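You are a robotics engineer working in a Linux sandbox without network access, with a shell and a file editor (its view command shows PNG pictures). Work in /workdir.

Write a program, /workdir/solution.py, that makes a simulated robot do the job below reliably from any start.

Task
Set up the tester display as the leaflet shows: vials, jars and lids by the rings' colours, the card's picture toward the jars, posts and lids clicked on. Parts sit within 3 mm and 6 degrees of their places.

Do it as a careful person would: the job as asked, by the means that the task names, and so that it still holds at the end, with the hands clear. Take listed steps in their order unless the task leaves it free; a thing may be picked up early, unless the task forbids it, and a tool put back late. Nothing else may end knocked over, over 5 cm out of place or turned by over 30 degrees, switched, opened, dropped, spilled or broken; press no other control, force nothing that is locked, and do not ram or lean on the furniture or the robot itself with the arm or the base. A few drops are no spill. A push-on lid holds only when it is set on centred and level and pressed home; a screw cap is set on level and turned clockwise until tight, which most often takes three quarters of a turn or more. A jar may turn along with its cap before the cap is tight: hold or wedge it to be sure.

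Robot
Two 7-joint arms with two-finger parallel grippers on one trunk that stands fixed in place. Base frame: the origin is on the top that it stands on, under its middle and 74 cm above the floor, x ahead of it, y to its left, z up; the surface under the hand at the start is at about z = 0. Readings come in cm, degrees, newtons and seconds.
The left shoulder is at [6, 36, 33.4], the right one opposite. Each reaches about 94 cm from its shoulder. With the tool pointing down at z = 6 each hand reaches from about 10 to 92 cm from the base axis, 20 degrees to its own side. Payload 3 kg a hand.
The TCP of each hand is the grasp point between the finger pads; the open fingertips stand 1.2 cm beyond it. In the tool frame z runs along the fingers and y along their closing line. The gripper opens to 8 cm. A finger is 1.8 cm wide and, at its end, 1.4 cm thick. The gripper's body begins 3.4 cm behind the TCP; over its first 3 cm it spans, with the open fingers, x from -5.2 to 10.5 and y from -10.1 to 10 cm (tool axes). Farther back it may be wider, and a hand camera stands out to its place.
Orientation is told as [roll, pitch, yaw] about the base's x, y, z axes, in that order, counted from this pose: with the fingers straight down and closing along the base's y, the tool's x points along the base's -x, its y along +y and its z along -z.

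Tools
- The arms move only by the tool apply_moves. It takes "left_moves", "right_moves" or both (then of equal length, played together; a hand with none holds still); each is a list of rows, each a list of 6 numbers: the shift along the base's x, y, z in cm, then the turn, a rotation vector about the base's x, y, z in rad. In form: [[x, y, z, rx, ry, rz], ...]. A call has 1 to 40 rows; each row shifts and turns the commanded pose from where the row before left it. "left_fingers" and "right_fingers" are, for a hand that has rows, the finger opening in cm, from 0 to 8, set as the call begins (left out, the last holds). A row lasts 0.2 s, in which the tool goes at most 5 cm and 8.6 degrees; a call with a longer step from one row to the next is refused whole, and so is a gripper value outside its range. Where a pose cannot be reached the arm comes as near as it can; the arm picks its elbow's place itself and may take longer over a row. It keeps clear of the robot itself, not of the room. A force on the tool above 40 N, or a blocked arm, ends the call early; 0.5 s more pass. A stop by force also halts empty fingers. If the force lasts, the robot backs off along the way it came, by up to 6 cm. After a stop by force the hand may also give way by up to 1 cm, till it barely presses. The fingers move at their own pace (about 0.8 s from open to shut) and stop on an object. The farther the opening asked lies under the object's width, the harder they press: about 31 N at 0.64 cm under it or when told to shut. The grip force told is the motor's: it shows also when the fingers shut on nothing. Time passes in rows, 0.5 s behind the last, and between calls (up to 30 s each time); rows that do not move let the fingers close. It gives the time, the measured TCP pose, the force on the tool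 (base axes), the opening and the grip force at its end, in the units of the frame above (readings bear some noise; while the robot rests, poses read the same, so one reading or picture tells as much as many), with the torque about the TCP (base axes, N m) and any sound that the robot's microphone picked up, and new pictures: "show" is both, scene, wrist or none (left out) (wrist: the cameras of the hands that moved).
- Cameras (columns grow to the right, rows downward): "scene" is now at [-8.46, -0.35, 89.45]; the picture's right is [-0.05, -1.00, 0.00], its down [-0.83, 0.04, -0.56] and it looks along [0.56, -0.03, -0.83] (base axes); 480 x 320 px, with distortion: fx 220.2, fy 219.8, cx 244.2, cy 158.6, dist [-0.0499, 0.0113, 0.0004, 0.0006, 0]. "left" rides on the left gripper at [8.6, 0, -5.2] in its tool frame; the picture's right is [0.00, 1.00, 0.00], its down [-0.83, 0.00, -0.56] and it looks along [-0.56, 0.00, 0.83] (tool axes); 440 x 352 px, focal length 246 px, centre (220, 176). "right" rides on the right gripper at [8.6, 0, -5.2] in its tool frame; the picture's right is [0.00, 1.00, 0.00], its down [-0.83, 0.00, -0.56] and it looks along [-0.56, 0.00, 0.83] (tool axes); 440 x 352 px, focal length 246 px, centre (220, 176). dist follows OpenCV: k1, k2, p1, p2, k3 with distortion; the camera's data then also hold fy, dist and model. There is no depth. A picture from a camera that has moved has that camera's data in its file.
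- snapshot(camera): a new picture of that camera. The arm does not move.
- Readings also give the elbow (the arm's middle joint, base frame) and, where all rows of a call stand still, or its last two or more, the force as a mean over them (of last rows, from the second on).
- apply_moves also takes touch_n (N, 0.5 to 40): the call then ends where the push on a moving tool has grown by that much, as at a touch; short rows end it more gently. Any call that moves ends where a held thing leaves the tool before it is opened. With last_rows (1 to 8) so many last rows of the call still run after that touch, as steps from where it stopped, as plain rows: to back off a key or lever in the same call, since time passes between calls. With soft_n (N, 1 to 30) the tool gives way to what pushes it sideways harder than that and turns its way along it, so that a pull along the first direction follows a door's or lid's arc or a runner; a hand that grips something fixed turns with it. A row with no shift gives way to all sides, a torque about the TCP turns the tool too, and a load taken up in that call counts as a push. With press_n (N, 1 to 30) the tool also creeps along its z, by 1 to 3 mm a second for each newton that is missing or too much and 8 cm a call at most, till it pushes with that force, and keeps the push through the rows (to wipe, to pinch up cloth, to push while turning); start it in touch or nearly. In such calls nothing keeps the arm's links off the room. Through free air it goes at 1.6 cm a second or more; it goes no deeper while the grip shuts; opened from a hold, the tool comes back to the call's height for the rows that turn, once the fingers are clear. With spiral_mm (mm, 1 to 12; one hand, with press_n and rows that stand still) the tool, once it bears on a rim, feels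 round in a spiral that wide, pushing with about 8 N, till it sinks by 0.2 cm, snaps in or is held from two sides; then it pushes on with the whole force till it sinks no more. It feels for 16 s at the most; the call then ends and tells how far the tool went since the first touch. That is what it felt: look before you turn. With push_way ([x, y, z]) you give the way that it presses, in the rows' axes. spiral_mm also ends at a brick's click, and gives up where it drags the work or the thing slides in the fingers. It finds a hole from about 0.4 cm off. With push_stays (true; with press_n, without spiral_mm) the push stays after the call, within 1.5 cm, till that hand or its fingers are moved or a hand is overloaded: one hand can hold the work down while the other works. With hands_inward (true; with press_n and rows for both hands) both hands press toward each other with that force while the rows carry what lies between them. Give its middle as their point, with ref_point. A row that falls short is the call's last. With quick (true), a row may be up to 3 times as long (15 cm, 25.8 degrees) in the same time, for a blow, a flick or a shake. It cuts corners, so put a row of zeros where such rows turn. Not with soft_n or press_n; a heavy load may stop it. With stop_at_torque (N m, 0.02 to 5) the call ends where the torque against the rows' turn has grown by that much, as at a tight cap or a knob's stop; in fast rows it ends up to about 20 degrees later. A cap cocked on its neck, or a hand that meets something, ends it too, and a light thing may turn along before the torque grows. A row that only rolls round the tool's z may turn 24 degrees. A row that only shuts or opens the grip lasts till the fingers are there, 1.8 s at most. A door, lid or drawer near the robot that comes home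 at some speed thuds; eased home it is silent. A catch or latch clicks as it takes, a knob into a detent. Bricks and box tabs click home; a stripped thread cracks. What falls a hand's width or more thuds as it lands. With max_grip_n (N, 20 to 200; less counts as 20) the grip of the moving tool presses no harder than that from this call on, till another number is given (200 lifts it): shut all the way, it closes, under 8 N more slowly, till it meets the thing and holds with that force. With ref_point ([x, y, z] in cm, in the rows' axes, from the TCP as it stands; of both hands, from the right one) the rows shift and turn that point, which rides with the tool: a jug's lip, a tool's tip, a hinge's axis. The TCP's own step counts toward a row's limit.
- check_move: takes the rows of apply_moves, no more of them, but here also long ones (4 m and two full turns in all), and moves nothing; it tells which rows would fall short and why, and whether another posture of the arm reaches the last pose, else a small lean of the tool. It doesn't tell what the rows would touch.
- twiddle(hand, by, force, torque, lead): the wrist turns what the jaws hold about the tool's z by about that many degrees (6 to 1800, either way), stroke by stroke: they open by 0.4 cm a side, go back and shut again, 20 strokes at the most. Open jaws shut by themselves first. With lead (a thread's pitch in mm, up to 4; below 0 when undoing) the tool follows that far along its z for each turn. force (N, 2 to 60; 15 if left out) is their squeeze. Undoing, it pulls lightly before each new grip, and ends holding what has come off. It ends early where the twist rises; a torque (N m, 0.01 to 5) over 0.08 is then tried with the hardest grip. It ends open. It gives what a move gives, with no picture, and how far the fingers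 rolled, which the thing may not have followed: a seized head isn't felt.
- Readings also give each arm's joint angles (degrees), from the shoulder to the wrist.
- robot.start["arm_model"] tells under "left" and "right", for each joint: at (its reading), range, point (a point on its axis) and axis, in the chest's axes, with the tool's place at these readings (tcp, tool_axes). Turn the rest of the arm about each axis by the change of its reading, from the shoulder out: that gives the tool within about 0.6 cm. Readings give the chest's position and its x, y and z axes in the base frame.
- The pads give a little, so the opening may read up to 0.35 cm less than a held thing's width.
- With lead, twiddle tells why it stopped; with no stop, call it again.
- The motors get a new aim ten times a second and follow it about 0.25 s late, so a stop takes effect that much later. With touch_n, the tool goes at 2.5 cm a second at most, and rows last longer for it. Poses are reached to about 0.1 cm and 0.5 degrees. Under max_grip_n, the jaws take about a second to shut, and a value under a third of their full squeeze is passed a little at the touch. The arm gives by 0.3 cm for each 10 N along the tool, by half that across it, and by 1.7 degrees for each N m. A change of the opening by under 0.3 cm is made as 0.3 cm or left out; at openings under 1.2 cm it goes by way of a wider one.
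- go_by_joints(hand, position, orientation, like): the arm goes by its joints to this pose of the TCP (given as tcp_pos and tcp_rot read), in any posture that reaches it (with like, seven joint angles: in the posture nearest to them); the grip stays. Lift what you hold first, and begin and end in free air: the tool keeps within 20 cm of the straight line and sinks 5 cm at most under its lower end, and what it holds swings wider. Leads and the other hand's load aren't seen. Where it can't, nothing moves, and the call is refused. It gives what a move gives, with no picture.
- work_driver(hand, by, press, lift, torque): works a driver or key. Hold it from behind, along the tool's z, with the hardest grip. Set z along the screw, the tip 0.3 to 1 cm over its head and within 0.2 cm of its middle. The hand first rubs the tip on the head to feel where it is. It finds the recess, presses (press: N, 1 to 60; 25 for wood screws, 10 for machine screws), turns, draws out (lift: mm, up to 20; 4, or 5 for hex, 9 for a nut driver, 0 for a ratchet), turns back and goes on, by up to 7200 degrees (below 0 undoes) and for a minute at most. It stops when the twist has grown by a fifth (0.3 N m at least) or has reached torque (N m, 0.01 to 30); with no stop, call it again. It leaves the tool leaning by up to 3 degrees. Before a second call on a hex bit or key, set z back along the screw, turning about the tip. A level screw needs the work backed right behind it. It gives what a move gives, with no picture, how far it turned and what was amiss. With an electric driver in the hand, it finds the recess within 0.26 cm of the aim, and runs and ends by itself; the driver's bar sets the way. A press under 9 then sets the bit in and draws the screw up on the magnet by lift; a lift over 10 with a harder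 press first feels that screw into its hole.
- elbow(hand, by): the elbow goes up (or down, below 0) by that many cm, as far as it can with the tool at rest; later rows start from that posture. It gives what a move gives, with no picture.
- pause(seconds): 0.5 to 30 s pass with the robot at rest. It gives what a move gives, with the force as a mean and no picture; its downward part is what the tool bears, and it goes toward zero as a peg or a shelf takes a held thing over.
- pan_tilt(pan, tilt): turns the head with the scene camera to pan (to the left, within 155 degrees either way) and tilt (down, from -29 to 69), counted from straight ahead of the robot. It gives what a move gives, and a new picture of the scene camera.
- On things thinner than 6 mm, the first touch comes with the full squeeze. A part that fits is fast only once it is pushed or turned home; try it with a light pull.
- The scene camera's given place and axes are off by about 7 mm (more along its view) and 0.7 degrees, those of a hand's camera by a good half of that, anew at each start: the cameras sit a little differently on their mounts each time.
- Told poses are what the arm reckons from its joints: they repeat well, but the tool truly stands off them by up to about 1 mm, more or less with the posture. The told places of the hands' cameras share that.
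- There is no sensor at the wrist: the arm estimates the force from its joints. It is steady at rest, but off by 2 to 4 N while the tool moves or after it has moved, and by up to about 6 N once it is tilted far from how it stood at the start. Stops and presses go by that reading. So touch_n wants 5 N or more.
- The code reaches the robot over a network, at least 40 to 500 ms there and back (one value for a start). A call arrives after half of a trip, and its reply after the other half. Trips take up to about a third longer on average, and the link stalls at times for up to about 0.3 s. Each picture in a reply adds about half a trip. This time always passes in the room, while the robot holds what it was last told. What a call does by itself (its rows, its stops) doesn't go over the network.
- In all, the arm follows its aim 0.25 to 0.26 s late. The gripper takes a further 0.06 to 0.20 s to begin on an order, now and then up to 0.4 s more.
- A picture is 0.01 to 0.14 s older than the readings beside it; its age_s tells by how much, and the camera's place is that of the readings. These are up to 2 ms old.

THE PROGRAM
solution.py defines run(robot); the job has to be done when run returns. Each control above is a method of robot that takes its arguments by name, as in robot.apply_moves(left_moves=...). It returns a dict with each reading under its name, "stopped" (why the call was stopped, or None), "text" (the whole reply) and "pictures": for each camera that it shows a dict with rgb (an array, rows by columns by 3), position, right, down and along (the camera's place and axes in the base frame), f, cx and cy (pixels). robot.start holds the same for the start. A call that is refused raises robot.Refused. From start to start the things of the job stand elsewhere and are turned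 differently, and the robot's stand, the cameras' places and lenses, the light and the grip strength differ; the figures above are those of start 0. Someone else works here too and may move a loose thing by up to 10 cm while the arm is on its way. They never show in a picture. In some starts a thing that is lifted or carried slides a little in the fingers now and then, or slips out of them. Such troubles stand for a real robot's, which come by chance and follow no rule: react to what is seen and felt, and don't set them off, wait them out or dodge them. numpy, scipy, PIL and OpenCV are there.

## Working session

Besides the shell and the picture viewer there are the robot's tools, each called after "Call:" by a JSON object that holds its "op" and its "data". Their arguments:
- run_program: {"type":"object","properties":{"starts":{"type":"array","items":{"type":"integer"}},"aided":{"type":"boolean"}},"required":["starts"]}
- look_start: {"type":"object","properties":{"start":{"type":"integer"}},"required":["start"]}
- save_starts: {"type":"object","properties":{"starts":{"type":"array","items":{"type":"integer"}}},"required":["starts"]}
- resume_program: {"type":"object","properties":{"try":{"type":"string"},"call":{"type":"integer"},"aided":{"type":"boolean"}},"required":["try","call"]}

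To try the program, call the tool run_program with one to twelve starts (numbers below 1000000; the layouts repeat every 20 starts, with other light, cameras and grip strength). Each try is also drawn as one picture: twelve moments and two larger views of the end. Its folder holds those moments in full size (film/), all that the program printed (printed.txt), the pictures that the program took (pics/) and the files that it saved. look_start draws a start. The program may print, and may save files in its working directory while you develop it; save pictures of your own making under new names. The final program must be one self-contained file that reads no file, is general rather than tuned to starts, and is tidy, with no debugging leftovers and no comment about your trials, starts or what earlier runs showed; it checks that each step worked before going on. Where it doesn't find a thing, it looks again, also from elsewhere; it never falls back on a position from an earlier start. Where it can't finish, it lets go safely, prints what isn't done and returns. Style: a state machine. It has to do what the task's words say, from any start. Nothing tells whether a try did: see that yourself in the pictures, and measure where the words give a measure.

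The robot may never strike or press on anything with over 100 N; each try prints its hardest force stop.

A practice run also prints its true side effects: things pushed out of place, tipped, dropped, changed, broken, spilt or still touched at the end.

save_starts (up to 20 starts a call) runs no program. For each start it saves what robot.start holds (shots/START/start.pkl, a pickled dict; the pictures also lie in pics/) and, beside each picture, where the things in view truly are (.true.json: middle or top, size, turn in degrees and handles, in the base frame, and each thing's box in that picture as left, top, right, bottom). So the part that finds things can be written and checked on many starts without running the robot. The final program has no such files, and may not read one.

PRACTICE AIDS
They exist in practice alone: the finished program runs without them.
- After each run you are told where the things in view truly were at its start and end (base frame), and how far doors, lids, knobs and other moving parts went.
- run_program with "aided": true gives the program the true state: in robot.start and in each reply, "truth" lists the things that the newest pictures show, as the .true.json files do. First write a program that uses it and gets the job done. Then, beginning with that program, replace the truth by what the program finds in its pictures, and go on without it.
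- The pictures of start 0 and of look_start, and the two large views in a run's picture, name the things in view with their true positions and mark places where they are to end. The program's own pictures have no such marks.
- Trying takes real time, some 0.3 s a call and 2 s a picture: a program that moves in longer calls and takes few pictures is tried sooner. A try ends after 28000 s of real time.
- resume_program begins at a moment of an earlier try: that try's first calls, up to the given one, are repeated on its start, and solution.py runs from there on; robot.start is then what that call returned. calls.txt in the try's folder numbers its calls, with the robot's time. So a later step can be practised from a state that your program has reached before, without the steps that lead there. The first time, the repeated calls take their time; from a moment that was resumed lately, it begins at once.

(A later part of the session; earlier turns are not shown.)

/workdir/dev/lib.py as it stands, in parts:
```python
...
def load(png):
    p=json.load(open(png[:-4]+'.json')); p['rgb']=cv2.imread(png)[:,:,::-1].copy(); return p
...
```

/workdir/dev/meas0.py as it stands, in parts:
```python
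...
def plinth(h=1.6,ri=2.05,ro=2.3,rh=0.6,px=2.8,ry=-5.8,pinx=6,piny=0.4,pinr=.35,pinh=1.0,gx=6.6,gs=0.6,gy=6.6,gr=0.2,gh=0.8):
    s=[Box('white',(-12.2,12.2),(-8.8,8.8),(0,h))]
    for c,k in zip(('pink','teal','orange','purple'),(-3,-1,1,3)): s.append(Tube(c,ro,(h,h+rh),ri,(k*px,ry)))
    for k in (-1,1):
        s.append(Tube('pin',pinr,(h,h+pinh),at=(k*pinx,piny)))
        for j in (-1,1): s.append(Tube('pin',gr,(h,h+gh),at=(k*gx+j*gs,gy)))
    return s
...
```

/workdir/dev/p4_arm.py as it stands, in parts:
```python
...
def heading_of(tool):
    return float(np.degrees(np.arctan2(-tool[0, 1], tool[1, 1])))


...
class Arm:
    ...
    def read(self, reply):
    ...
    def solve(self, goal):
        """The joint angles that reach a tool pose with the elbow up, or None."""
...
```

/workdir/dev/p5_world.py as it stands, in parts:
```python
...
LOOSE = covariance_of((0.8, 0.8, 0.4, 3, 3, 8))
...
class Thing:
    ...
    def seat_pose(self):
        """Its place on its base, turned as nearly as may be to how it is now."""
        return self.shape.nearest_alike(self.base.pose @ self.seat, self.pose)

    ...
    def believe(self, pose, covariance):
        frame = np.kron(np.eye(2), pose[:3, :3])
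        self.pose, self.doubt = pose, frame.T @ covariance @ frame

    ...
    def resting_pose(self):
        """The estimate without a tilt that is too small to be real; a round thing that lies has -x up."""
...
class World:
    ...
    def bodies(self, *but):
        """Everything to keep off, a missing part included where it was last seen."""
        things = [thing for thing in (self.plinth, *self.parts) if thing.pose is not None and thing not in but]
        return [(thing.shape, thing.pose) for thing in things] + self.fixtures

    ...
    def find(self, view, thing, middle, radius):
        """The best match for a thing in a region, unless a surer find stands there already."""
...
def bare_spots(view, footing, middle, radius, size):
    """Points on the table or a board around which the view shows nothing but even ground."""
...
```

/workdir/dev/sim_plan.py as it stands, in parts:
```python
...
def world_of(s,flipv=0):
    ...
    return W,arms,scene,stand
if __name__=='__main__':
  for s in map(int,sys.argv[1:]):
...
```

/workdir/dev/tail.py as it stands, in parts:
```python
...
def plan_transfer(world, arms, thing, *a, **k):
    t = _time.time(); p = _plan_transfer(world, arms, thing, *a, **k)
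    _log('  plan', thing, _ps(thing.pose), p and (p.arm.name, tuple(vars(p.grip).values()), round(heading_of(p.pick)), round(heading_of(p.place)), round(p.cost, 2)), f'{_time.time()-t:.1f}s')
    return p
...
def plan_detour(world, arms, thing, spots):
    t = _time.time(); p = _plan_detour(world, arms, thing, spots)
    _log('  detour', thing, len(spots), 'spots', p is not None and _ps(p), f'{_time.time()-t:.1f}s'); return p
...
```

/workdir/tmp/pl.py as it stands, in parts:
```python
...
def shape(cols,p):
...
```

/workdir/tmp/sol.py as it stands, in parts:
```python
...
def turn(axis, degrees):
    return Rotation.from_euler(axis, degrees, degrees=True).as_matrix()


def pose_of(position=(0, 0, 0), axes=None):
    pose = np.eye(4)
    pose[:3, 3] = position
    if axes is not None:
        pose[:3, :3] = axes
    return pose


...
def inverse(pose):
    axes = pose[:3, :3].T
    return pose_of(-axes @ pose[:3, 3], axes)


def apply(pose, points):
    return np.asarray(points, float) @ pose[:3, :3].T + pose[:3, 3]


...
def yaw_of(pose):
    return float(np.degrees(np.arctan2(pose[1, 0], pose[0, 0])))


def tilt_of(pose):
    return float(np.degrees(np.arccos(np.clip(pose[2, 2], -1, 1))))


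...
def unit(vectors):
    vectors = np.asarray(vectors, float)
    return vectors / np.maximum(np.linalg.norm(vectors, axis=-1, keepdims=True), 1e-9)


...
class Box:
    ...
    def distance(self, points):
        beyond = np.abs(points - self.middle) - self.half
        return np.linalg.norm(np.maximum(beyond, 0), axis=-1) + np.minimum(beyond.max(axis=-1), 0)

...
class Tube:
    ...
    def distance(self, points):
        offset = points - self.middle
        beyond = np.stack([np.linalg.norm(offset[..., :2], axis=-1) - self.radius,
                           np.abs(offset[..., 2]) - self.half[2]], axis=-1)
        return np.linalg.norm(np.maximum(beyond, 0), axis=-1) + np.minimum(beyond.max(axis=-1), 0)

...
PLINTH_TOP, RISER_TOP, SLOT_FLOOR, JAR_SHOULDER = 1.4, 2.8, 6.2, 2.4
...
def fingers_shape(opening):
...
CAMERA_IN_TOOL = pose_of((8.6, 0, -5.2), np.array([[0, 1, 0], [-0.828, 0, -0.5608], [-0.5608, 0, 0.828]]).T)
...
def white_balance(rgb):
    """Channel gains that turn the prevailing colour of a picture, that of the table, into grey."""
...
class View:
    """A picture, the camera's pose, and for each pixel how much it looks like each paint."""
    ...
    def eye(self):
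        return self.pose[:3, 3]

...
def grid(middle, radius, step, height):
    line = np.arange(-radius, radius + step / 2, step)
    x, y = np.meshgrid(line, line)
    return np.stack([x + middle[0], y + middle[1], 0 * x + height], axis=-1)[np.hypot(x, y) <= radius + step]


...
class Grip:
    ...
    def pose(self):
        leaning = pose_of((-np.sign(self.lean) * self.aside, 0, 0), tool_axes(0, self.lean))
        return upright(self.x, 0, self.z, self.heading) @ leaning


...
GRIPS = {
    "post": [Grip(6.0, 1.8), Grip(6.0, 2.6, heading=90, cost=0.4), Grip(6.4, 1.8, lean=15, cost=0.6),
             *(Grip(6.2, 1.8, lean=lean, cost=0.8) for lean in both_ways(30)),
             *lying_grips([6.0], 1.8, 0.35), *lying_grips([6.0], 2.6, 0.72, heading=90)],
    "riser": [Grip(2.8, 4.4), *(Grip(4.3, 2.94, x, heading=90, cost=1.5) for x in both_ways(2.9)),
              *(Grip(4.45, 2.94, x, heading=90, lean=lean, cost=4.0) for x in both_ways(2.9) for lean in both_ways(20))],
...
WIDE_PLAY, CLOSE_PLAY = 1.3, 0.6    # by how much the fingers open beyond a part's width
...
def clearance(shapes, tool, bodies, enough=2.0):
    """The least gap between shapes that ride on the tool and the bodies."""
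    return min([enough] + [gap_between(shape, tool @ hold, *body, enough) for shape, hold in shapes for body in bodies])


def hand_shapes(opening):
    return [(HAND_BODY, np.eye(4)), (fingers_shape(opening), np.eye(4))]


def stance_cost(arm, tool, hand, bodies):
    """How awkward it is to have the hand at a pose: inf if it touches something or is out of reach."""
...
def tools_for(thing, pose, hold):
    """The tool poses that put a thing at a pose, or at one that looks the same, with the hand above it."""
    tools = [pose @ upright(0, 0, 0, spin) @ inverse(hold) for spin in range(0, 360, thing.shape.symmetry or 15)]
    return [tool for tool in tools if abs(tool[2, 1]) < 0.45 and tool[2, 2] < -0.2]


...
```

View /workdir/tmp/m143.png

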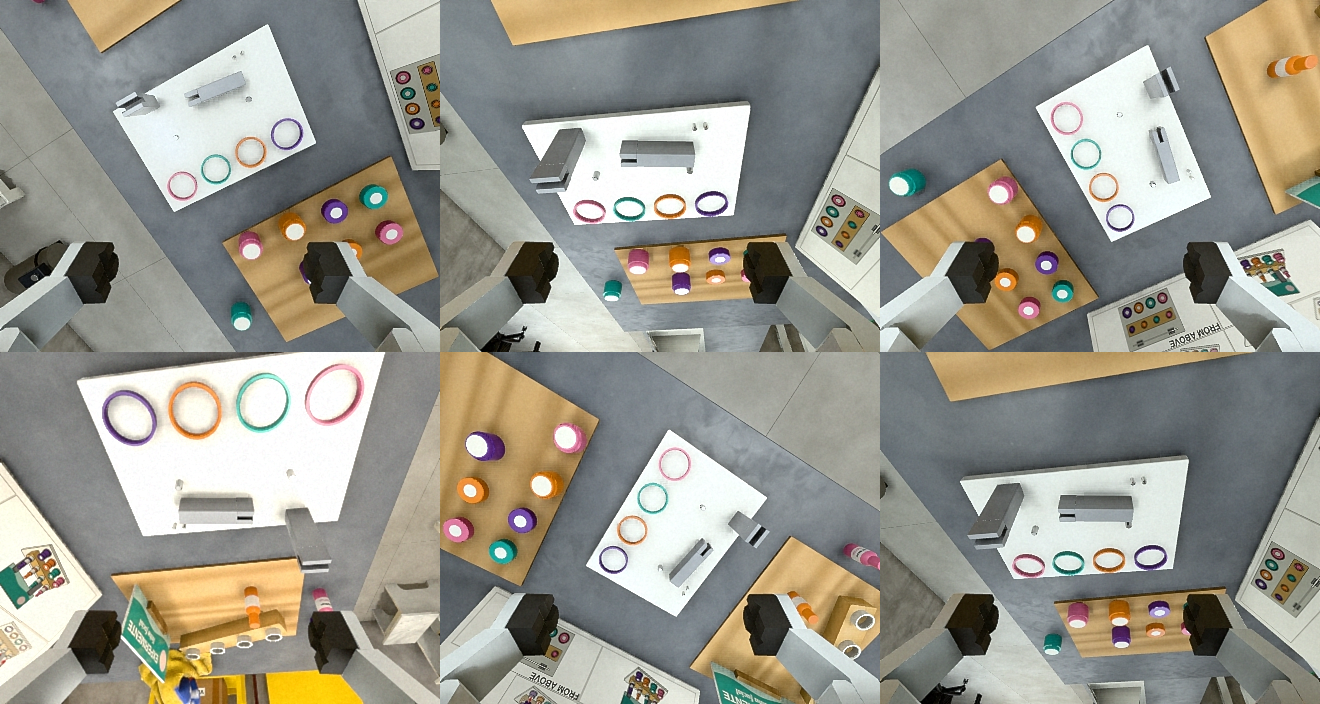

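```bash
cd /workdir && ls shots | tr '\n' ' '; cat dev/lib.py | head -40; cat dev/p1_geom.py
```

```text
0 1 10 11 12 13 14 15 16 17 18 19 2 3 4 5 6 7 8 9 import warnings, glob, json, pickle, time, os
import numpy as np, cv2
_src=''.join(open(f).read() for f in sorted(glob.glob('/workdir/dev/p[0-9]_*.py')))
if not os.path.exists('/workdir/tmp/sol.py') or open('/workdir/tmp/sol.py').read()!=_src:
    open(f'/workdir/tmp/sol{os.getpid()}','w').write(_src); os.replace(f'/workdir/tmp/sol{os.getpid()}','/workdir/tmp/sol.py')
import sys; sys.path.insert(0,'/workdir/tmp'); sys.path.insert(0,'/workdir/dev')
from sol import *
from mont import mont
np.set_printoptions(precision=2,suppress=True,linewidth=200)
def load(png):
    p=json.load(open(png[:-4]+'.json')); p['rgb']=cv2.imread(png)[:,:,::-1].copy(); return p
def draw(view,items,sc=2,crop=None,text=None):
    im=cv2.resize((np.sqrt(view.linear)*255).astype(np.uint8)[:,:,::-1],None,fx=sc,fy=sc,interpolation=cv2.INTER_CUBIC); U=[]
    for s,pose in items:
        px=np.linalg.norm(apply(pose,s.middle)-view.eye)/view.focal
        o=outline_of(s,pose,view.eye,max(1.5,7/sc)*px,0.02)
        uv=(view.project(apply(pose,o.points))+.5)*sc-.5; U.append(uv)
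        for u in np.clip(uv,-9999,9999): cv2.circle(im,tuple(int(round(a)) for a in u),1 if sc>1.5 else 0,(0,255,0),-1)
    if crop:
        U=np.vstack(U); m=(U.min(0)+U.max(0))/2
        im=cv2.getRectSubPix(im,crop,(float(np.clip(m[0],0,im.shape[1]-1)),float(np.clip(m[1],0,im.shape[0]-1))))
    if text: cv2.putText(im,text,(4,16),0,0.5,(0,0,255),1)
    return im
def truth(s):
    return json.load(open(f'/workdir/shots/{s%20}/pics/000_scene.true.json'))['things']
def draw_fit(view,shape,pose,sc=4,crop=(600,400),blockers=(),text=None):
    im=cv2.resize((np.sqrt(view.linear)*255).astype(np.uint8)[:,:,::-1],None,fx=sc,fy=sc,interpolation=cv2.INTER_CUBIC)
    pixel=max(np.linalg.norm(apply(pose,shape.middle)-view.eye),8.0)/view.focal
    o=visible_outline(view,shape,pose,view.may_hide(shape,pose,blockers))[0]
    uv=(view.project(apply(pose,shape.skin))+.5)*sc-.5
    if len(o.points):
        off,w,n=find_edges(view,o,pose,1.5)
        uv=(view.project(apply(pose,o.points))+.5)*sc-.5
        g=np.minimum(2*w,1)*ramp(np.abs(off),1.3,0.6)
        for u,k,st in zip(np.clip(uv,-9999,9999),g,np.linalg.norm(o.step,axis=1)): cv2.circle(im,tuple(int(round(a)) for a in u),2 if st>.7 and sc>2.5 else 1,(0,int(255*k),int(255*(1-k))),-1)
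    if crop:
        m=(uv.min(0)+uv.max(0))/2
        im=cv2.getRectSubPix(im,crop,(float(np.clip(m[0],0,im.shape[1]-1)),float(np.clip(m[1],0,im.shape[0]-1))))
    if text: cv2.putText(im,text,(4,16),0,0.5,(0,0,255),1)
    return im
"""Sets up the tester display in the leaflet's order: posts, riser, card, vials, jars, lids.

Lengths are in cm and angles in degrees. A pose is a 4 x 4 matrix in the base frame. A part's
own frame has its origin in the middle of its underside, z up and x along its length.
"""
from copy import copy
from dataclasses import dataclass
from functools import cache, cached_property
from itertools import product

import cv2
import numpy as np
from scipy.optimize import least_squares, linear_sum_assignment
from scipy.spatial.transform import Rotation

# ------------------------------------------------------------------------------------ poses

UP = np.array([0.0, 0.0, 1.0])
TOOL_DOWN = np.diag([-1.0, 1.0, -1.0])


def turn(axis, degrees):
    return Rotation.from_euler(axis, degrees, degrees=True).as_matrix()


def pose_of(position=(0, 0, 0), axes=None):
    pose = np.eye(4)
    pose[:3, 3] = position
    if axes is not None:
        pose[:3, :3] = axes
    return pose


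def upright(x, y, z, yaw=0.0):
    return pose_of((x, y, z), turn("z", yaw))


def inverse(pose):
    axes = pose[:3, :3].T
    return pose_of(-axes @ pose[:3, 3], axes)


def apply(pose, points):
    return np.asarray(points, float) @ pose[:3, :3].T + pose[:3, 3]


def shifted(pose, shift):
    return pose_of(pose[:3, 3] + shift, pose[:3, :3])


def raised(pose, height):
    return shifted(pose, (height - pose[2, 3]) * UP)


def nudged(pose, twist):
    """The pose shifted by twist[:3] and turned about its origin by twist[3:] (radians)."""
    return pose_of(pose[:3, 3] + twist[:3], cv2.Rodrigues(np.array(twist[3:], float))[0] @ pose[:3, :3])


def twist_between(start, end):
    spin = Rotation.from_matrix(end[:3, :3] @ start[:3, :3].T).as_rotvec()
    return np.concatenate([end[:3, 3] - start[:3, 3], spin])


def covariance_of(spreads, axes=np.eye(3)):
    """The covariance of a twist from its spreads: three shifts and three turns (degrees) along `axes`."""
    frame = np.kron(np.eye(2), axes)
    return frame @ np.diag(np.square([*spreads[:3], *np.radians(spreads[3:])])) @ frame.T


def yaw_of(pose):
    return float(np.degrees(np.arctan2(pose[1, 0], pose[0, 0])))


def tilt_of(pose):
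    return float(np.degrees(np.arccos(np.clip(pose[2, 2], -1, 1))))


def wrap(angle, period=360.0):
    return (angle + period / 2) % period - period / 2


def unit(vectors):
    vectors = np.asarray(vectors, float)
    return vectors / np.maximum(np.linalg.norm(vectors, axis=-1, keepdims=True), 1e-9)


def tool_axes(heading, lean=0.0):
    """Fingers down, the camera looking toward `heading`, the hand leaning to the camera's side."""
    return turn("z", heading) @ turn("y", -lean) @ TOOL_DOWN


# ----------------------------------------------------------------------------------- solids


class Box:
    def __init__(self, paint, x, y, z):
        self.paint = paint
        self.low, self.high = np.array([x, y, z], float).T
        self.middle, self.half = (self.low + self.high) / 2, (self.high - self.low) / 2

    def hit(self, eye, rays):
        """How far along each ray the solid is met (inf if not), and the axis of the face met."""
        safe = np.where(np.abs(rays) < 1e-9, 1e-9, rays)
        first, second = (self.low - eye) / safe, (self.high - eye) / safe
        entries = np.minimum(first, second)
        near, far = entries.max(axis=1), np.maximum(first, second).min(axis=1)
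        return np.where((near < far) & (near > 0), near, np.inf), entries.argmax(axis=1)

    def distance(self, points):
        beyond = np.abs(points - self.middle) - self.half
        return np.linalg.norm(np.maximum(beyond, 0), axis=-1) + np.minimum(beyond.max(axis=-1), 0)

    def edges(self, eye, spacing):
        """Points along the lines that may show in a picture, and the lines' directions."""
        points, tangents = [], []
        for axis in range(3):
            along = spread(self.half[axis], spacing)
            for first in (-1, 1):
                for second in (-1, 1):
                    corner = self.middle + np.roll([0, first, second], axis) * self.half
                    points.append(corner + np.outer(along, np.eye(3)[axis]))
                    tangents.append(np.tile(np.eye(3)[axis], (len(along), 1)))
        return np.vstack(points), np.vstack(tangents)


class Tube:
    """An upright cylinder, hollow if it has a bore."""

    def __init__(self, paint, radius, z, bore=0.0, at=(0.0, 0.0)):
        self.paint, self.radius, self.bore = paint, radius, bore
        self.low, self.high = np.array([*np.subtract(at, radius), z[0]]), np.array([*np.add(at, radius), z[1]])
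        self.middle, self.half = (self.low + self.high) / 2, (self.high - self.low) / 2

    def hit(self, eye, rays):
        eye = eye - self.middle
        square = np.maximum((rays[:, :2] ** 2).sum(axis=1), 1e-12)
        closest = -(rays[:, :2] @ eye[:2]) / square
        miss = eye[:2] @ eye[:2] - square * closest ** 2
        hits = []
        for radius, side in ((self.radius, -1), (self.bore, 1)):
            reach = closest + side * np.sqrt(np.maximum(radius ** 2 - miss, 0) / square)
            met = (miss < radius ** 2 - 1e-9) & (np.abs(eye[2] + reach * rays[:, 2]) <= self.half[2])
            hits.append(np.where(met & (reach > 0), reach, np.inf))
        rise = np.where(np.abs(rays[:, 2]) < 1e-9, 1e-9, rays[:, 2])
        reach = (-np.sign(rise) * self.half[2] - eye[2]) / rise
        off = np.linalg.norm(eye[:2] + reach[:, None] * rays[:, :2], axis=1)
        hits.append(np.where((off <= self.radius) & (off >= self.bore) & (reach > 0), reach, np.inf))
        return np.min(hits, axis=0), np.where(np.argmin(hits, axis=0) == 2, 2, 0)

    def distance(self, points):
        offset = points - self.middle
        beyond = np.stack([np.linalg.norm(offset[..., :2], axis=-1) - self.radius,
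                           np.abs(offset[..., 2]) - self.half[2]], axis=-1)
        return np.linalg.norm(np.maximum(beyond, 0), axis=-1) + np.minimum(beyond.max(axis=-1), 0)

    def edges(self, eye, spacing):
        points, tangents = [], []
        for radius in (self.radius, self.bore) if self.bore else (self.radius,):
            angle = np.linspace(0, 2 * np.pi, max(10, int(2 * np.pi * radius / spacing)), endpoint=False)
            outward = np.stack([np.cos(angle), np.sin(angle), 0 * angle], axis=1)
            for side in (-1, 1):
                points.append(self.middle + radius * outward + side * self.half[2] * UP)
                tangents.append(np.cross(UP, outward))
        toward = (eye - self.middle)[:2]
        if np.hypot(*toward) > self.radius:
            along = spread(self.half[2], spacing)
            for side in (-1, 1):
                angle = np.arctan2(toward[1], toward[0]) + side * np.arccos(self.radius / np.hypot(*toward))
                flank = self.middle + self.radius * np.array([np.cos(angle), np.sin(angle), 0])
                points.append(flank + np.outer(along, UP))
                tangents.append(np.tile(UP, (len(along), 1)))
        return np.vstack(points), np.vstack(tangents)


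class Slanted:
    """A solid that is set at a pose of its own within its body."""

    def __init__(self, solid, pose):
        self.solid, self.pose, self.back, self.paint = solid, pose, inverse(pose), solid.paint

    def hit(self, eye, rays):
        return self.solid.hit(apply(self.back, eye), rays @ self.pose[:3, :3])

    def distance(self, points):
        return self.solid.distance(apply(self.back, points))

    def edges(self, eye, spacing):
        points, tangents = self.solid.edges(apply(self.back, eye), spacing)
        return apply(self.pose, points), tangents @ self.pose[:3, :3].T


def spread(half, spacing):
    count = max(1, int(round(2 * half / spacing)))
    return ((np.arange(count) + 0.5) / count * 2 - 1) * half


class Shape:
    """A rigid body made of solids.

    `symmetry` is the turn about z that maps it onto itself (0: any).
    """

    def __init__(self, solids, symmetry=360):
        self.solids, self.symmetry = solids, symmetry
        self.skin = self.edges(np.array([50.0, 0, 0]), 0.5)[0]
        self.middle = (self.skin.min(axis=0) + self.skin.max(axis=0)) / 2
        self.half = self.skin.max(axis=0) - self.middle
        self.radius = np.linalg.norm(self.half)
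        self.templates = {}

    @cached_property
    def core(self):
        """The first solid alone: the one on which other things rest."""
        return Shape(self.solids[:1], min(self.symmetry, 180))

    def edges(self, eye, spacing):
        points, tangents = zip(*(solid.edges(eye, spacing) for solid in self.solids))
        return np.vstack(points), np.vstack(tangents)

    def cast(self, eye, rays):
        """Per ray: how far the body is, which solid is met (-1: none), and the axis of the face met."""
        reach, face = np.array([solid.hit(eye, rays) for solid in self.solids]).transpose(1, 0, 2)
        index, each = reach.argmin(axis=0), np.arange(len(rays))
        return reach[index, each], np.where(np.isfinite(reach[index, each]), index, -1), face[index, each]

    def distance(self, points):
        return min(solid.distance(points).min() for solid in self.solids)

    def nearest_alike(self, pose, other):
        """Of the poses that look just like `pose`, the one that is nearest to `other`."""
        axes = pose[:3, :3].T @ other[:3, :3]
        spin = np.degrees(np.arctan2(axes[1, 0] - axes[0, 1], axes[0, 0] + axes[1, 1]))
        return pose @ upright(0, 0, 0, spin - wrap(spin, self.symmetry) if self.symmetry else spin)

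    def separation(self, pose, other):
        """How far any point of the body moves at most between two poses."""
        moves = apply(self.nearest_alike(pose, other), self.skin) - apply(other, self.skin)
        return np.linalg.norm(moves, axis=1).max()


def gap_between(shape, pose, other, other_pose, enough=4.0):
    """The clearance between two bodies, exact only where it is less than `enough`."""
    gap = enough
    for first, second, relative in ((shape, other, inverse(other_pose) @ pose),
                                    (other, shape, inverse(pose) @ other_pose)):
        if np.linalg.norm(apply(relative, first.middle) - second.middle) > first.radius + second.radius + enough:
            break
        points = apply(relative, first.skin)
        points = points[np.all(np.abs(points - second.middle) < second.half + enough, axis=1)]
        if len(points):
            gap = min(gap, second.distance(points))
    return gap
```

Call:
{"op": "save_starts", "data": {"starts": [143]}}

```text
shots/143: start.pkl, pics/000_scene.true.json, pics/000_right.true.json, pics/000_left.true.json
```

```bash
cd /workdir/dev && cat > s143.py <<'EOF'
from sim_plan import *
W,arms,scene,stand=world_of(143)
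a,b=W.parts[:2]
print(W.plinth.pose[:3,3],yaw_of(W.plinth.pose),[ (W.plinth.pose@p.seat)[:3,3] for p in (a,b)])
a.pose=W.plinth.pose@a.seat; a.placed=True
R=turn('z',-2)@turn('y',90)
print(R)
b.believe(pose_of(np.array([51.6,-10.7,2.7])-R@b.shape.middle,R),LOOSE); b.dropped=True; b.tries=1
rest=b.resting_pose(); bodies=W.bodies(b)
print('direct',plan_transfer(W,arms,b,rest,b.seat_pose()))
for g in GRIPS['post']:
    for tool in tools_for(b,rest,inverse(g.pose)):
        for play in (WIDE_PLAY,CLOSE_PLAY):
            hand=hand_shapes(g.width+play)
            print(g.z,g.heading,g.lean,round(heading_of(tool)),play,[round(stance_cost(arm,tool,hand,bodies),2) for arm in arms],'gap body %.2f fingers %.2f'%(clearance(hand[:1],tool,bodies),clearance(hand[1:],tool,bodies)),[arm.solve(tool) is not None for arm in arms])
pickle.dump(None,open('/dev/null','wb'))
EOF
python3 s143.py
```

```text
[54.  -6.2  0. ] 177.0 [array([ 60.62, -13.66,   1.4 ]), array([ 46.64, -12.92,   1.4 ])]
[[ 0.    0.03  1.  ]
 [-0.    1.   -0.03]
 [-1.    0.    0.  ]]
direct None
6.4 0.0 15 -2 1.3 [inf, inf] gap body -1.69 fingers 0.14 [False, True]
6.4 0.0 15 -2 0.6 [inf, inf] gap body -1.69 fingers 0.14 [False, True]
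6.2 0.0 -30 178 1.3 [inf, inf] gap body -1.66 fingers -0.06 [False, True]
6.2 0.0 -30 178 0.6 [inf, inf] gap body -1.66 fingers -0.06 [False, True]
6.2 0.0 30 -2 1.3 [inf, inf] gap body -1.66 fingers -0.06 [False, True]
6.2 0.0 30 -2 0.6 [inf, inf] gap body -1.66 fingers -0.06 [False, True]
6.0 0 48 -2 1.3 [inf, inf] gap body -1.73 fingers 0.18 [True, True]
6.0 0 48 -2 0.6 [inf, inf] gap body -1.73 fingers 0.18 [True, True]
6.0 0 -70 178 1.3 [np.float64(1.86), np.float64(1.86)] gap body 0.19 fingers 0.23 [True, True]
6.0 0 -70 178 0.6 [np.float64(1.86), np.float64(1.86)] gap body 0.19 fingers 0.23 [True, True]
6.0 0 43 -2 1.3 [inf, inf] gap body -1.74 fingers 0.19 [False, True]
6.0 0 43 -2 0.6 [inf, inf] gap body -1.74 fingers 0.19 [False, True]
6.0 0 -76 178 1.3 [np.float64(1.94), np.float64(1.94)] gap body 0.16 fingers 0.29 [True, True]
6.0 0 -76 178 0.6 [np.float64(1.94), np.float64(1.94)] gap body 0.16 fingers 0.29 [True, True]
6.0 0 55 -2 1.3 [inf, inf] gap body -1.70 fingers 0.17 [True, True]
6.0 0 55 -2 0.6 [inf, inf] gap body -1.70 fingers 0.17 [True, True]
6.0 0 90 -2 1.3 [np.float64(1.03), np.float64(1.03)] gap body 0.58 fingers 0.47 [True, True]
6.0 0 90 -2 0.6 [np.float64(1.03), np.float64(1.03)] gap body 0.58 fingers 0.47 [True, True]
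6.0 0 -90 178 1.3 [inf, inf] gap body 0.15 fingers 0.47 [True, True]
6.0 0 -90 178 0.6 [inf, inf] gap body 0.15 fingers 0.47 [True, True]
```

```bash
cd /workdir/dev && cat > s143b.py <<'EOF'
from sim_plan import *
W,arms,scene,stand=world_of(143)
a,b=W.parts[:2]
a.pose=W.plinth.pose@a.seat; a.placed=True
R=turn('z',-2)@turn('y',90)
b.believe(pose_of(np.array([51.6,-10.7,2.7])-R@b.shape.middle,R),LOOSE); b.dropped=True; b.tries=1
W.footing+=[p.middle[:2] for p in W.parts if p.score]
for n in ['140_right','146_right','150_right','157_left','163_right','169_right','175_left','186_right']:
    pic=load(f'/workdir/runs/055_start143/pics/{n}.png')
    view=View(pic,white_balance(pic['rgb']))
    tool=view.pose@inverse(CAMERA_IN_TOOL); view.blockers=[(fingers_shape(8),tool)]
    m=W.find(view,b,b.middle,12.0)
    print(n,'score %.2f'%m.score,apply(m.pose,b.shape.middle),m.pose[:3,2],m.pose[:3,0])
    middle=(b.middle+10*unit(W.plinth.middle-b.middle))*[1,1,0]
    spots=bare_spots(view,W.footing,middle,24.0,np.hypot(*np.sort(b.shape.half)[1:]))
    t=time.time(); d=plan_detour(W,arms,b,spots)
    print('   spots',len(spots),np.array(spots)[:12].round().tolist(),'detour',None if d is None else (d[:3,3],tilt_of(d)),'%.0fs'%(time.time()-t))
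EOF
python3 s143b.py
```

```text
140_right score 0.65 [ 51.91 -10.74   2.49] [ 0.99 -0.17 -0.01] [ 0.17  0.99 -0.  ]
   spots 19 [[67.0, -21.0, 0.0], [67.0, -11.0, 0.0], [37.0, -9.0, 0.0], [47.0, -9.0, 0.0], [50.0, -9.0, 0.0], [52.0, -9.0, 0.0], [55.0, -9.0, 0.0], [57.0, -9.0, 0.0], [60.0, -9.0, 0.0], [62.0, -9.0, 0.0], [35.0, -6.0, 0.0], [37.0, -6.0, 0.0]] detour (array([34.68, -6.12,  0.  ]), 0.0) 2s
146_right score 0.96 [ 52.   -10.8    2.24] [ 0.99 -0.16 -0.  ] [ 0.    0.02 -1.  ]
   spots 10 [[37.0, -16.0, 0.0], [37.0, -14.0, 0.0], [35.0, -11.0, 0.0], [37.0, -11.0, 0.0], [37.0, -9.0, 0.0], [37.0, -6.0, 0.0], [37.0, -4.0, 0.0], [37.0, -1.0, 0.0], [37.0, 1.0, 0.0], [37.0, 4.0, 0.0]] detour (array([37.18, -1.12,  0.  ]), 0.0) 5s
150_right score 0.88 [ 51.88 -10.62   2.24] [ 0.99 -0.15 -0.01] [-0.01  0.01 -1.  ]
   spots 15 [[37.0, -16.0, 0.0], [62.0, -11.0, 0.0], [47.0, -9.0, 0.0], [50.0, -9.0, 0.0], [60.0, -9.0, 0.0], [62.0, -9.0, 0.0], [47.0, -6.0, 0.0], [50.0, -6.0, 0.0], [35.0, -1.0, 0.0], [37.0, -1.0, 0.0], [35.0, 1.0, 0.0], [37.0, 1.0, 0.0]] detour (array([ 37.18, -16.12,   0.  ]), 0.0) 7s
157_left score 0.91 [ 51.22 -11.24   2.76] [ 0.99 -0.15  0.01] [ 0.   -0.04 -1.  ]
   spots 29 [[67.0, -21.0, 0.0], [67.0, -19.0, 0.0], [35.0, -16.0, 0.0], [37.0, -16.0, 0.0], [40.0, -16.0, 0.0], [42.0, -16.0, 0.0], [45.0, -16.0, 0.0], [47.0, -16.0, 0.0], [67.0, -16.0, 0.0], [35.0, -14.0, 0.0], [37.0, -14.0, 0.0], [40.0, -14.0, 0.0]] detour (array([37.18, -3.62,  0.  ]), 0.0) 9s
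163_right score 0.97 [ 51.48 -10.52   2.25] [ 0.99 -0.17 -0.02] [-0.02 -0.01 -1.  ]
   spots 19 [[67.0, -26.0, 0.0], [67.0, -24.0, 0.0], [67.0, -21.0, 0.0], [67.0, -19.0, 0.0], [35.0, -16.0, 0.0], [35.0, -14.0, 0.0], [67.0, -14.0, 0.0], [35.0, -11.0, 0.0], [35.0, -9.0, 0.0], [60.0, -9.0, 0.0], [35.0, -6.0, 0.0], [37.0, -6.0, 0.0]] detour (array([67.18,  8.88,  0.  ]), 0.0) 11s
169_right score 0.98 [ 52.01 -10.77   2.21] [ 0.99 -0.16 -0.01] [-0.01  0.03 -1.  ]
   spots 11 [[37.0, -16.0, 0.0], [35.0, -14.0, 0.0], [37.0, -14.0, 0.0], [35.0, -11.0, 0.0], [37.0, -11.0, 0.0], [37.0, -9.0, 0.0], [37.0, -6.0, 0.0], [37.0, -4.0, 0.0], [37.0, -1.0, 0.0], [37.0, 1.0, 0.0], [37.0, 4.0, 0.0]] detour (array([37.18, -1.12,  0.  ]), 0.0) 4s
175_left score 0.98 [ 51.16 -11.38   2.57] [ 0.99 -0.16 -0.  ] [-0.01 -0.02 -1.  ]
   spots 34 [[67.0, -26.0, 0.0], [67.0, -24.0, 0.0], [67.0, -16.0, 0.0], [35.0, -14.0, 0.0], [67.0, -14.0, 0.0], [35.0, -11.0, 0.0], [65.0, -11.0, 0.0], [67.0, -11.0, 0.0], [35.0, -9.0, 0.0], [60.0, -9.0, 0.0], [62.0, -9.0, 0.0], [65.0, -9.0, 0.0]] detour (array([67.18,  8.88,  0.  ]), 0.0) 9s
186_right score 0.94 [ 51.49 -11.23   2.27] [ 0.99 -0.16 -0.01] [-0.01  0.   -1.  ]
   spots 15 [[47.0, -11.0, 0.0], [50.0, -11.0, 0.0], [65.0, -11.0, 0.0], [67.0, -11.0, 0.0], [47.0, -9.0, 0.0], [50.0, -9.0, 0.0], [52.0, -9.0, 0.0], [60.0, -9.0, 0.0], [62.0, -9.0, 0.0], [65.0, -9.0, 0.0], [55.0, -6.0, 0.0], [57.0, -6.0, 0.0]] detour (array([67.18,  8.88,  0.  ]), 0.0) 2s
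```

```bash
cd /workdir/dev && sed -e "s/turn('z',-2)/turn('z',-9.3)/" s143.py > s143c.py && python3 s143c.py | tail -20
```

```text
6.4 0.0 15 -9 1.3 [inf, inf] gap body -1.75 fingers 0.14 [False, True]
6.4 0.0 15 -9 0.6 [inf, inf] gap body -1.75 fingers 0.14 [False, True]
6.2 0.0 -30 171 1.3 [inf, inf] gap body -1.75 fingers -0.06 [False, True]
6.2 0.0 -30 171 0.6 [inf, inf] gap body -1.75 fingers -0.06 [False, True]
6.2 0.0 30 -9 1.3 [inf, inf] gap body -1.75 fingers -0.06 [False, True]
6.2 0.0 30 -9 0.6 [inf, inf] gap body -1.75 fingers -0.06 [False, True]
6.0 0 48 -9 1.3 [inf, inf] gap body -1.75 fingers 0.18 [False, True]
6.0 0 48 -9 0.6 [inf, inf] gap body -1.75 fingers 0.18 [False, True]
6.0 0 -70 171 1.3 [inf, inf] gap body -0.28 fingers 0.23 [True, True]
6.0 0 -70 171 0.6 [inf, inf] gap body -0.28 fingers 0.23 [True, True]
6.0 0 43 -9 1.3 [inf, inf] gap body -1.75 fingers 0.19 [False, True]
6.0 0 43 -9 0.6 [inf, inf] gap body -1.75 fingers 0.19 [False, True]
6.0 0 -76 171 1.3 [inf, inf] gap body -0.38 fingers 0.29 [True, True]
6.0 0 -76 171 0.6 [inf, inf] gap body -0.38 fingers 0.29 [True, True]
6.0 0 55 -9 1.3 [inf, inf] gap body -1.71 fingers 0.17 [True, True]
6.0 0 55 -9 0.6 [inf, inf] gap body -1.71 fingers 0.17 [True, True]
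6.0 0 90 -9 1.3 [np.float64(1.03), np.float64(1.03)] gap body 0.74 fingers 0.47 [True, True]
6.0 0 90 -9 0.6 [np.float64(1.03), np.float64(1.03)] gap body 0.74 fingers 0.47 [True, True]
6.0 0 -90 171 1.3 [inf, inf] gap body -1.07 fingers 0.47 [True, True]
6.0 0 -90 171 0.6 [inf, inf] gap body -1.07 fingers 0.47 [True, True]
```

```bash
cd /workdir/dev && sed -e "s/turn('z',-2)/turn('z',-9.3)/" -e "s/np.array(spots)\[:12\]/np.array(spots)[:40,:2]/" s143b.py > s143d.py && python3 s143d.py
```

```text
140_right score 0.65 [ 51.91 -10.74   2.49] [ 0.99 -0.17 -0.01] [ 0.17  0.99 -0.  ]
   spots 19 [[67.0, -21.0], [67.0, -11.0], [37.0, -9.0], [47.0, -9.0], [50.0, -9.0], [52.0, -9.0], [55.0, -9.0], [57.0, -9.0], [60.0, -9.0], [62.0, -9.0], [35.0, -6.0], [37.0, -6.0], [47.0, -6.0], [60.0, -6.0], [37.0, -4.0], [37.0, -1.0], [37.0, 1.0], [37.0, 4.0], [67.0, 6.0]] detour None 10s
146_right score 0.96 [ 52.01 -10.8    2.23] [ 0.99 -0.17  0.  ] [ 0.    0.02 -1.  ]
   spots 10 [[37.0, -16.0], [37.0, -14.0], [35.0, -11.0], [37.0, -11.0], [37.0, -9.0], [37.0, -6.0], [37.0, -4.0], [37.0, -1.0], [37.0, 1.0], [37.0, 4.0]] detour None 7s
150_right score 0.88 [ 51.88 -10.62   2.24] [ 0.99 -0.15 -0.01] [-0.01  0.01 -1.  ]
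   spots 15 [[37.0, -16.0], [62.0, -11.0], [47.0, -9.0], [50.0, -9.0], [60.0, -9.0], [62.0, -9.0], [47.0, -6.0], [50.0, -6.0], [35.0, -1.0], [37.0, -1.0], [35.0, 1.0], [37.0, 1.0], [37.0, 4.0], [37.0, 6.0], [67.0, 6.0]] detour None 9s
157_left score 0.91 [ 51.22 -11.23   2.78] [ 0.99 -0.15  0.01] [ 0.   -0.04 -1.  ]
   spots 29 [[67.0, -21.0], [67.0, -19.0], [35.0, -16.0], [37.0, -16.0], [40.0, -16.0], [42.0, -16.0], [45.0, -16.0], [47.0, -16.0], [67.0, -16.0], [35.0, -14.0], [37.0, -14.0], [40.0, -14.0], [42.0, -14.0], [67.0, -14.0], [35.0, -11.0], [37.0, -11.0], [40.0, -11.0], [42.0, -11.0], [67.0, -11.0], [35.0, -9.0], [37.0, -9.0], [40.0, -9.0], [42.0, -9.0], [60.0, -9.0], [67.0, -9.0], [35.0, -6.0], [37.0, -6.0], [40.0, -6.0], [37.0, -4.0]] detour None 10s
163_right score 0.96 [ 51.49 -10.52   2.26] [ 0.99 -0.17 -0.02] [-0.02 -0.01 -1.  ]
   spots 19 [[67.0, -26.0], [67.0, -24.0], [67.0, -21.0], [67.0, -19.0], [35.0, -16.0], [35.0, -14.0], [67.0, -14.0], [35.0, -11.0], [35.0, -9.0], [60.0, -9.0], [35.0, -6.0], [37.0, -6.0], [35.0, -4.0], [37.0, -4.0], [35.0, -1.0], [37.0, -1.0], [37.0, 1.0], [67.0, 6.0], [67.0, 9.0]] detour None 14s
169_right score 0.98 [ 52.01 -10.77   2.21] [ 0.99 -0.16 -0.01] [-0.    0.04 -1.  ]
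   spots 11 [[37.0, -16.0], [35.0, -14.0], [37.0, -14.0], [35.0, -11.0], [37.0, -11.0], [37.0, -9.0], [37.0, -6.0], [37.0, -4.0], [37.0, -1.0], [37.0, 1.0], [37.0, 4.0]] detour None 7s
175_left score 0.97 [ 51.16 -11.38   2.58] [ 0.99 -0.17 -0.01] [-0.01 -0.02 -1.  ]
   spots 34 [[67.0, -26.0], [67.0, -24.0], [67.0, -16.0], [35.0, -14.0], [67.0, -14.0], [35.0, -11.0], [65.0, -11.0], [67.0, -11.0], [35.0, -9.0], [60.0, -9.0], [62.0, -9.0], [65.0, -9.0], [67.0, -9.0], [35.0, -6.0], [57.0, -6.0], [62.0, -6.0], [65.0, -6.0], [67.0, -6.0], [35.0, -4.0], [60.0, -4.0], [65.0, -4.0], [67.0, -4.0], [35.0, -1.0], [37.0, -1.0], [35.0, 1.0], [37.0, 1.0], [67.0, 1.0], [35.0, 4.0], [37.0, 4.0], [65.0, 6.0], [67.0, 6.0], [67.0, 9.0], [67.0, 11.0], [67.0, 14.0]] detour None 11s
186_right score 0.94 [ 51.48 -11.21   2.33] [ 0.99 -0.16 -0.02] [-0.02  0.   -1.  ]
   spots 15 [[47.0, -11.0], [50.0, -11.0], [65.0, -11.0], [67.0, -11.0], [47.0, -9.0], [50.0, -9.0], [52.0, -9.0], [60.0, -9.0], [62.0, -9.0], [65.0, -9.0], [55.0, -6.0], [57.0, -6.0], [60.0, -6.0], [67.0, 6.0], [67.0, 9.0]] detour None 2s
```

```bash
cd /workdir/dev && nproc && cat > s_drop.py <<'EOF'
import os
os.environ['OMP_NUM_THREADS']=os.environ['OPENBLAS_NUM_THREADS']='1'
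from sim_plan import *
from multiprocessing import Pool
cv2.setNumThreads(1)
ORDER=('post','riser','card','vial','jar','lid')
def true_spots(W,thing,middle,radius):
    size=np.hypot(*np.sort(thing.shape.half)[1:]); table=cv2.convexHull(np.array(W.footing,np.float32)); out=[]
    bodies=W.bodies()
    for spot in grid(middle,radius,2.5,0.0):
        if cv2.pointPolygonTest(table,spot[:2].tolist(),False)>0 and all(s.distance(apply(inverse(p),np.array([spot+[0,0,z] for z in (.7,3,8)])))>size+.8 for s,p in bodies): out.append(spot)
    return out
def scene_of(s,kind,k):
    rng=np.random.default_rng([s,k,ORDER.index(kind)])
    W,arms,scene,stand=world_of(s)
    W.footing+=[p.middle[:2] for p in W.parts if p.score]
    same=[p for p in W.parts if p.kind==kind and p.score]; rng.shuffle(same)
    n=rng.integers(len(same)); b=same[n]
    for p in W.parts:
        if ORDER.index(p.kind)<ORDER.index(kind) or p in same[:n]:
            p.pose=p.base.pose@p.seat; p.placed=True; p.score=1
    a,e=b.middle,apply(b.seat_pose(),b.shape.middle); bodies=W.bodies(b)
    for _ in range(2000):
        xy=(a+(e-a)*rng.random())[:2]+rng.normal(0,3,2)
        tilt={'post':90,'vial':90,'jar':rng.choice([0,90,180]),'lid':rng.choice([0,180])}[kind]
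        R=turn('z',rng.uniform(0,360))@turn('y',tilt)@turn('z',90*rng.integers(2))
        low=((b.shape.skin-b.shape.middle)@R.T)[:,2].min()
        loc=apply(inverse(W.plinth.pose),[*xy,0]); z=PLINTH_TOP if abs(loc[0])<12.2 and abs(loc[1])<8.8 else 0.0
        pose=pose_of(np.array([*xy,z-low+.01])-R@b.shape.middle,R)
        if clearance([(b.shape,np.eye(4))],pose,bodies)>0: break
    b.believe(pose,LOOSE); b.dropped=True; b.tries=1
    return W,arms,b,z
def trial(job):
    s,kind,k=job; W,arms,part,z=scene_of(s,kind,k); t=time.process_time(); path=[]; worst=0
    where=(part.middle.round(1).tolist(),round(tilt_of(part.pose)),z)
    for hop in range(5):
        if plan_transfer(W,arms,part,part.resting_pose(),part.seat_pose()): return job,True,path,where,worst
        middle=(part.middle+10*unit(W.plinth.middle-part.middle))*[1,1,0]
        beside=[o for o in W.parts if o.score and o.colour and not o.placed and o is not part and np.linalg.norm(o.middle-part.middle)<part.shape.radius+4.5]
        t=time.process_time()
        for thing in [part,*sorted(beside,key=lambda o:np.linalg.norm(o.middle-part.middle))]:
            spots=[q for q in true_spots(W,thing,middle,24.0) if thing is part or np.linalg.norm(q-part.middle)>12]
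            d=plan_detour(W,arms,thing,spots)
            if d is not None: break
        worst=max(worst,time.process_time()-t)
        if d is None: return job,False,path,where,worst
        thing.believe(d,LOOSE); path.append(('self' if thing is part else 'other',round(tilt_of(d))))
    return job,False,path,where,worst
if __name__=='__main__':
    kinds=sys.argv[1].split(','); n=int(sys.argv[2])
    jobs=[(s,kind,k) for kind in kinds for s in range(20) for k in range(n)]
    with Pool(os.cpu_count()) as pool: res=pool.map(trial,jobs,1)
    pickle.dump(res,open(f'/workdir/tmp/drop_{sys.argv[3]}.pkl','wb'))
    for kind in kinds:
        r=[x for x in res if x[0][1]==kind]
        print(kind,'ok',sum(x[1] for x in r),'of',len(r),'hops',np.bincount([len(x[2]) for x in r if x[1]]),'slowest %.0fs'%max(x[4] for x in r))
        for x in r:
            if not x[1]: print('   ',x)
EOF
time python3 s_drop.py post,vial,jar,lid 5 old
```

```text
2
Still running in the background as job /tmp/bash_jobs.1000/398194577c58 (pid 6264).
```

```bash
cd /workdir && md5sum solution.py; J=/tmp/bash_jobs.1000/398194577c58; ls $J; cat $J/rc $J/stdout $J/stderr 2>/dev/null; ps aux | grep s_drop | head
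```

```text
9800cca63cb7e99f0c9b44f499fa3d99  solution.py
pid
stderr
stdout
waiter
2
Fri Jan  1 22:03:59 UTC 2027
agent     6430  0.0  0.0   4320  2660 ?        S    22:32   0:00 grep s_drop
```

```bash
J=/tmp/bash_jobs.1000/398194577c58; cat $J/rc $J/stdout $J/stderr 2>/dev/null; ps aux | grep s_drop | head -4; which py-spy gdb; cd /workdir/dev; timeout 200 python3 - <<'EOF'
import time
from s_drop import *
t=time.process_time(); W=world_of(3); print('world',time.process_time()-t)
for job in [(3,'post',0),(3,'vial',0),(3,'jar',0)]:
    t=time.process_time(); print(trial(job),time.process_time()-t,flush=True)
EOF
```

```text
2
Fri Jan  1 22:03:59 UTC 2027
agent     6851  0.0  0.0   4320  2676 ?        S    22:56   0:00 grep s_drop
world 0.8518233800000001
((3, 'post', 0), True, [('other', 0), ('self', 90)], ([52.0, 18.5, 0.9], 90, 0.0), 29.968787581999997) 48.071757378which: no py-spy in (/usr/local/sbin:/usr/local/bin:/usr/sbin:/usr/bin:/sbin:/bin)
which: no gdb in (/usr/local/sbin:/usr/local/bin:/usr/sbin:/usr/bin:/sbin:/bin)
```

```bash
kill -- -$(cat /tmp/bash_jobs.1000/398194577c58/pid); sleep 1; ps aux | grep s_drop | grep -v grep | wc -l
cd /workdir/dev && python3 - <<'EOF'
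s=open('s_drop.py').read()
s=s[:s.index("if __name__=='__main__':")]+'''if __name__=='__main__':
    kinds=sys.argv[1].split(','); n=int(sys.argv[2])
    jobs=[(s,kind,k) for k in range(n) for kind in kinds for s in range(20)]
    with Pool(2) as pool, open(f'/workdir/tmp/drop_{sys.argv[3]}.txt','w') as f:
        for r in pool.imap_unordered(trial,jobs,1): print(r,file=f,flush=True)
'''
open('s_drop.py','w').write(s)
EOF
cd /workdir/dev && timeout 560 python3 - <<'EOF'
import cProfile,pstats
from s_drop import *
pr=cProfile.Profile(); pr.enable()
print(trial((3,'post',0)))
pr.disable(); pstats.Stats(pr).sort_stats('cumtime').print_stats(22)
EOF
```

```text
0
((3, 'post', 0), True, [('other', 0), ('self', 90)], ([52.0, 18.5, 0.9], 90, 0.0), 49.795952626)
         91124637 function calls (90366687 primitive calls) in 80.623 seconds

   Ordered by: cumulative time
   List reduced from 480 to 22 due to restriction <22>

   ncalls  tottime  percall  cumtime  percall filename:lineno(function)
        1    0.001    0.001   80.624   80.624 /workdir/dev/s_drop.py:33(trial)
      859    0.174    0.000   77.847    0.091 /workdir/tmp/sol.py:1514(plan_transfer)
        3    0.004    0.001   77.832   25.944 /workdir/tmp/sol.py:1535(plan_detour)
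7564/2002    0.022    0.000   63.212    0.032 /workdir/tmp/sol.py:1453(cheapest)
      340    0.001    0.000   49.025    0.144 /workdir/tmp/sol.py:1547(first_leg)
    11182    0.177    0.000   43.156    0.004 /workdir/tmp/sol.py:1436(stance_cost)
     2805    0.062    0.000   40.378    0.014 /workdir/tmp/sol.py:1502(plan_pick)
     4726    0.039    0.000   34.541    0.007 /workdir/tmp/sol.py:1491(plan_place)
    16039    2.182    0.000   30.527    0.002 /workdir/tmp/sol.py:852(solve)
    10336    0.017    0.000   26.142    0.003 /workdir/tmp/sol.py:1432(hand_shapes)
    10336    0.111    0.000   26.079    0.003 /workdir/tmp/sol.py:339(fingers_shape)
    10358    0.077    0.000   25.637    0.002 /workdir/tmp/sol.py:204(__init__)
    10532    0.054    0.000   25.376    0.002 /workdir/tmp/sol.py:217(edges)
    72994    0.116    0.000   25.155    0.000 /workdir/tmp/sol.py:218(<genexpr>)
    62393    4.529    0.000   25.021    0.000 /workdir/tmp/sol.py:114(edges)
     6515    0.006    0.000   22.158    0.003 /workdir/tmp/sol.py:1499(<lambda>)
     4667    0.006    0.000   21.010    0.005 /workdir/tmp/sol.py:1511(<lambda>)
   123519    5.487    0.000   15.410    0.000 /workdir/tmp/sol.py:838(forward)
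     5081    0.321    0.000   13.435    0.003 /workdir/tmp/sol.py:1427(clearance)
   212190    2.292    0.000   13.107    0.000 /workdir/tmp/sol.py:242(gap_between)
123882/120244    0.117    0.000    8.719    0.000 {built-in method builtins.min}
    63011    0.041    0.000    8.713    0.000 /workdir/tmp/sol.py:227(distance)
```

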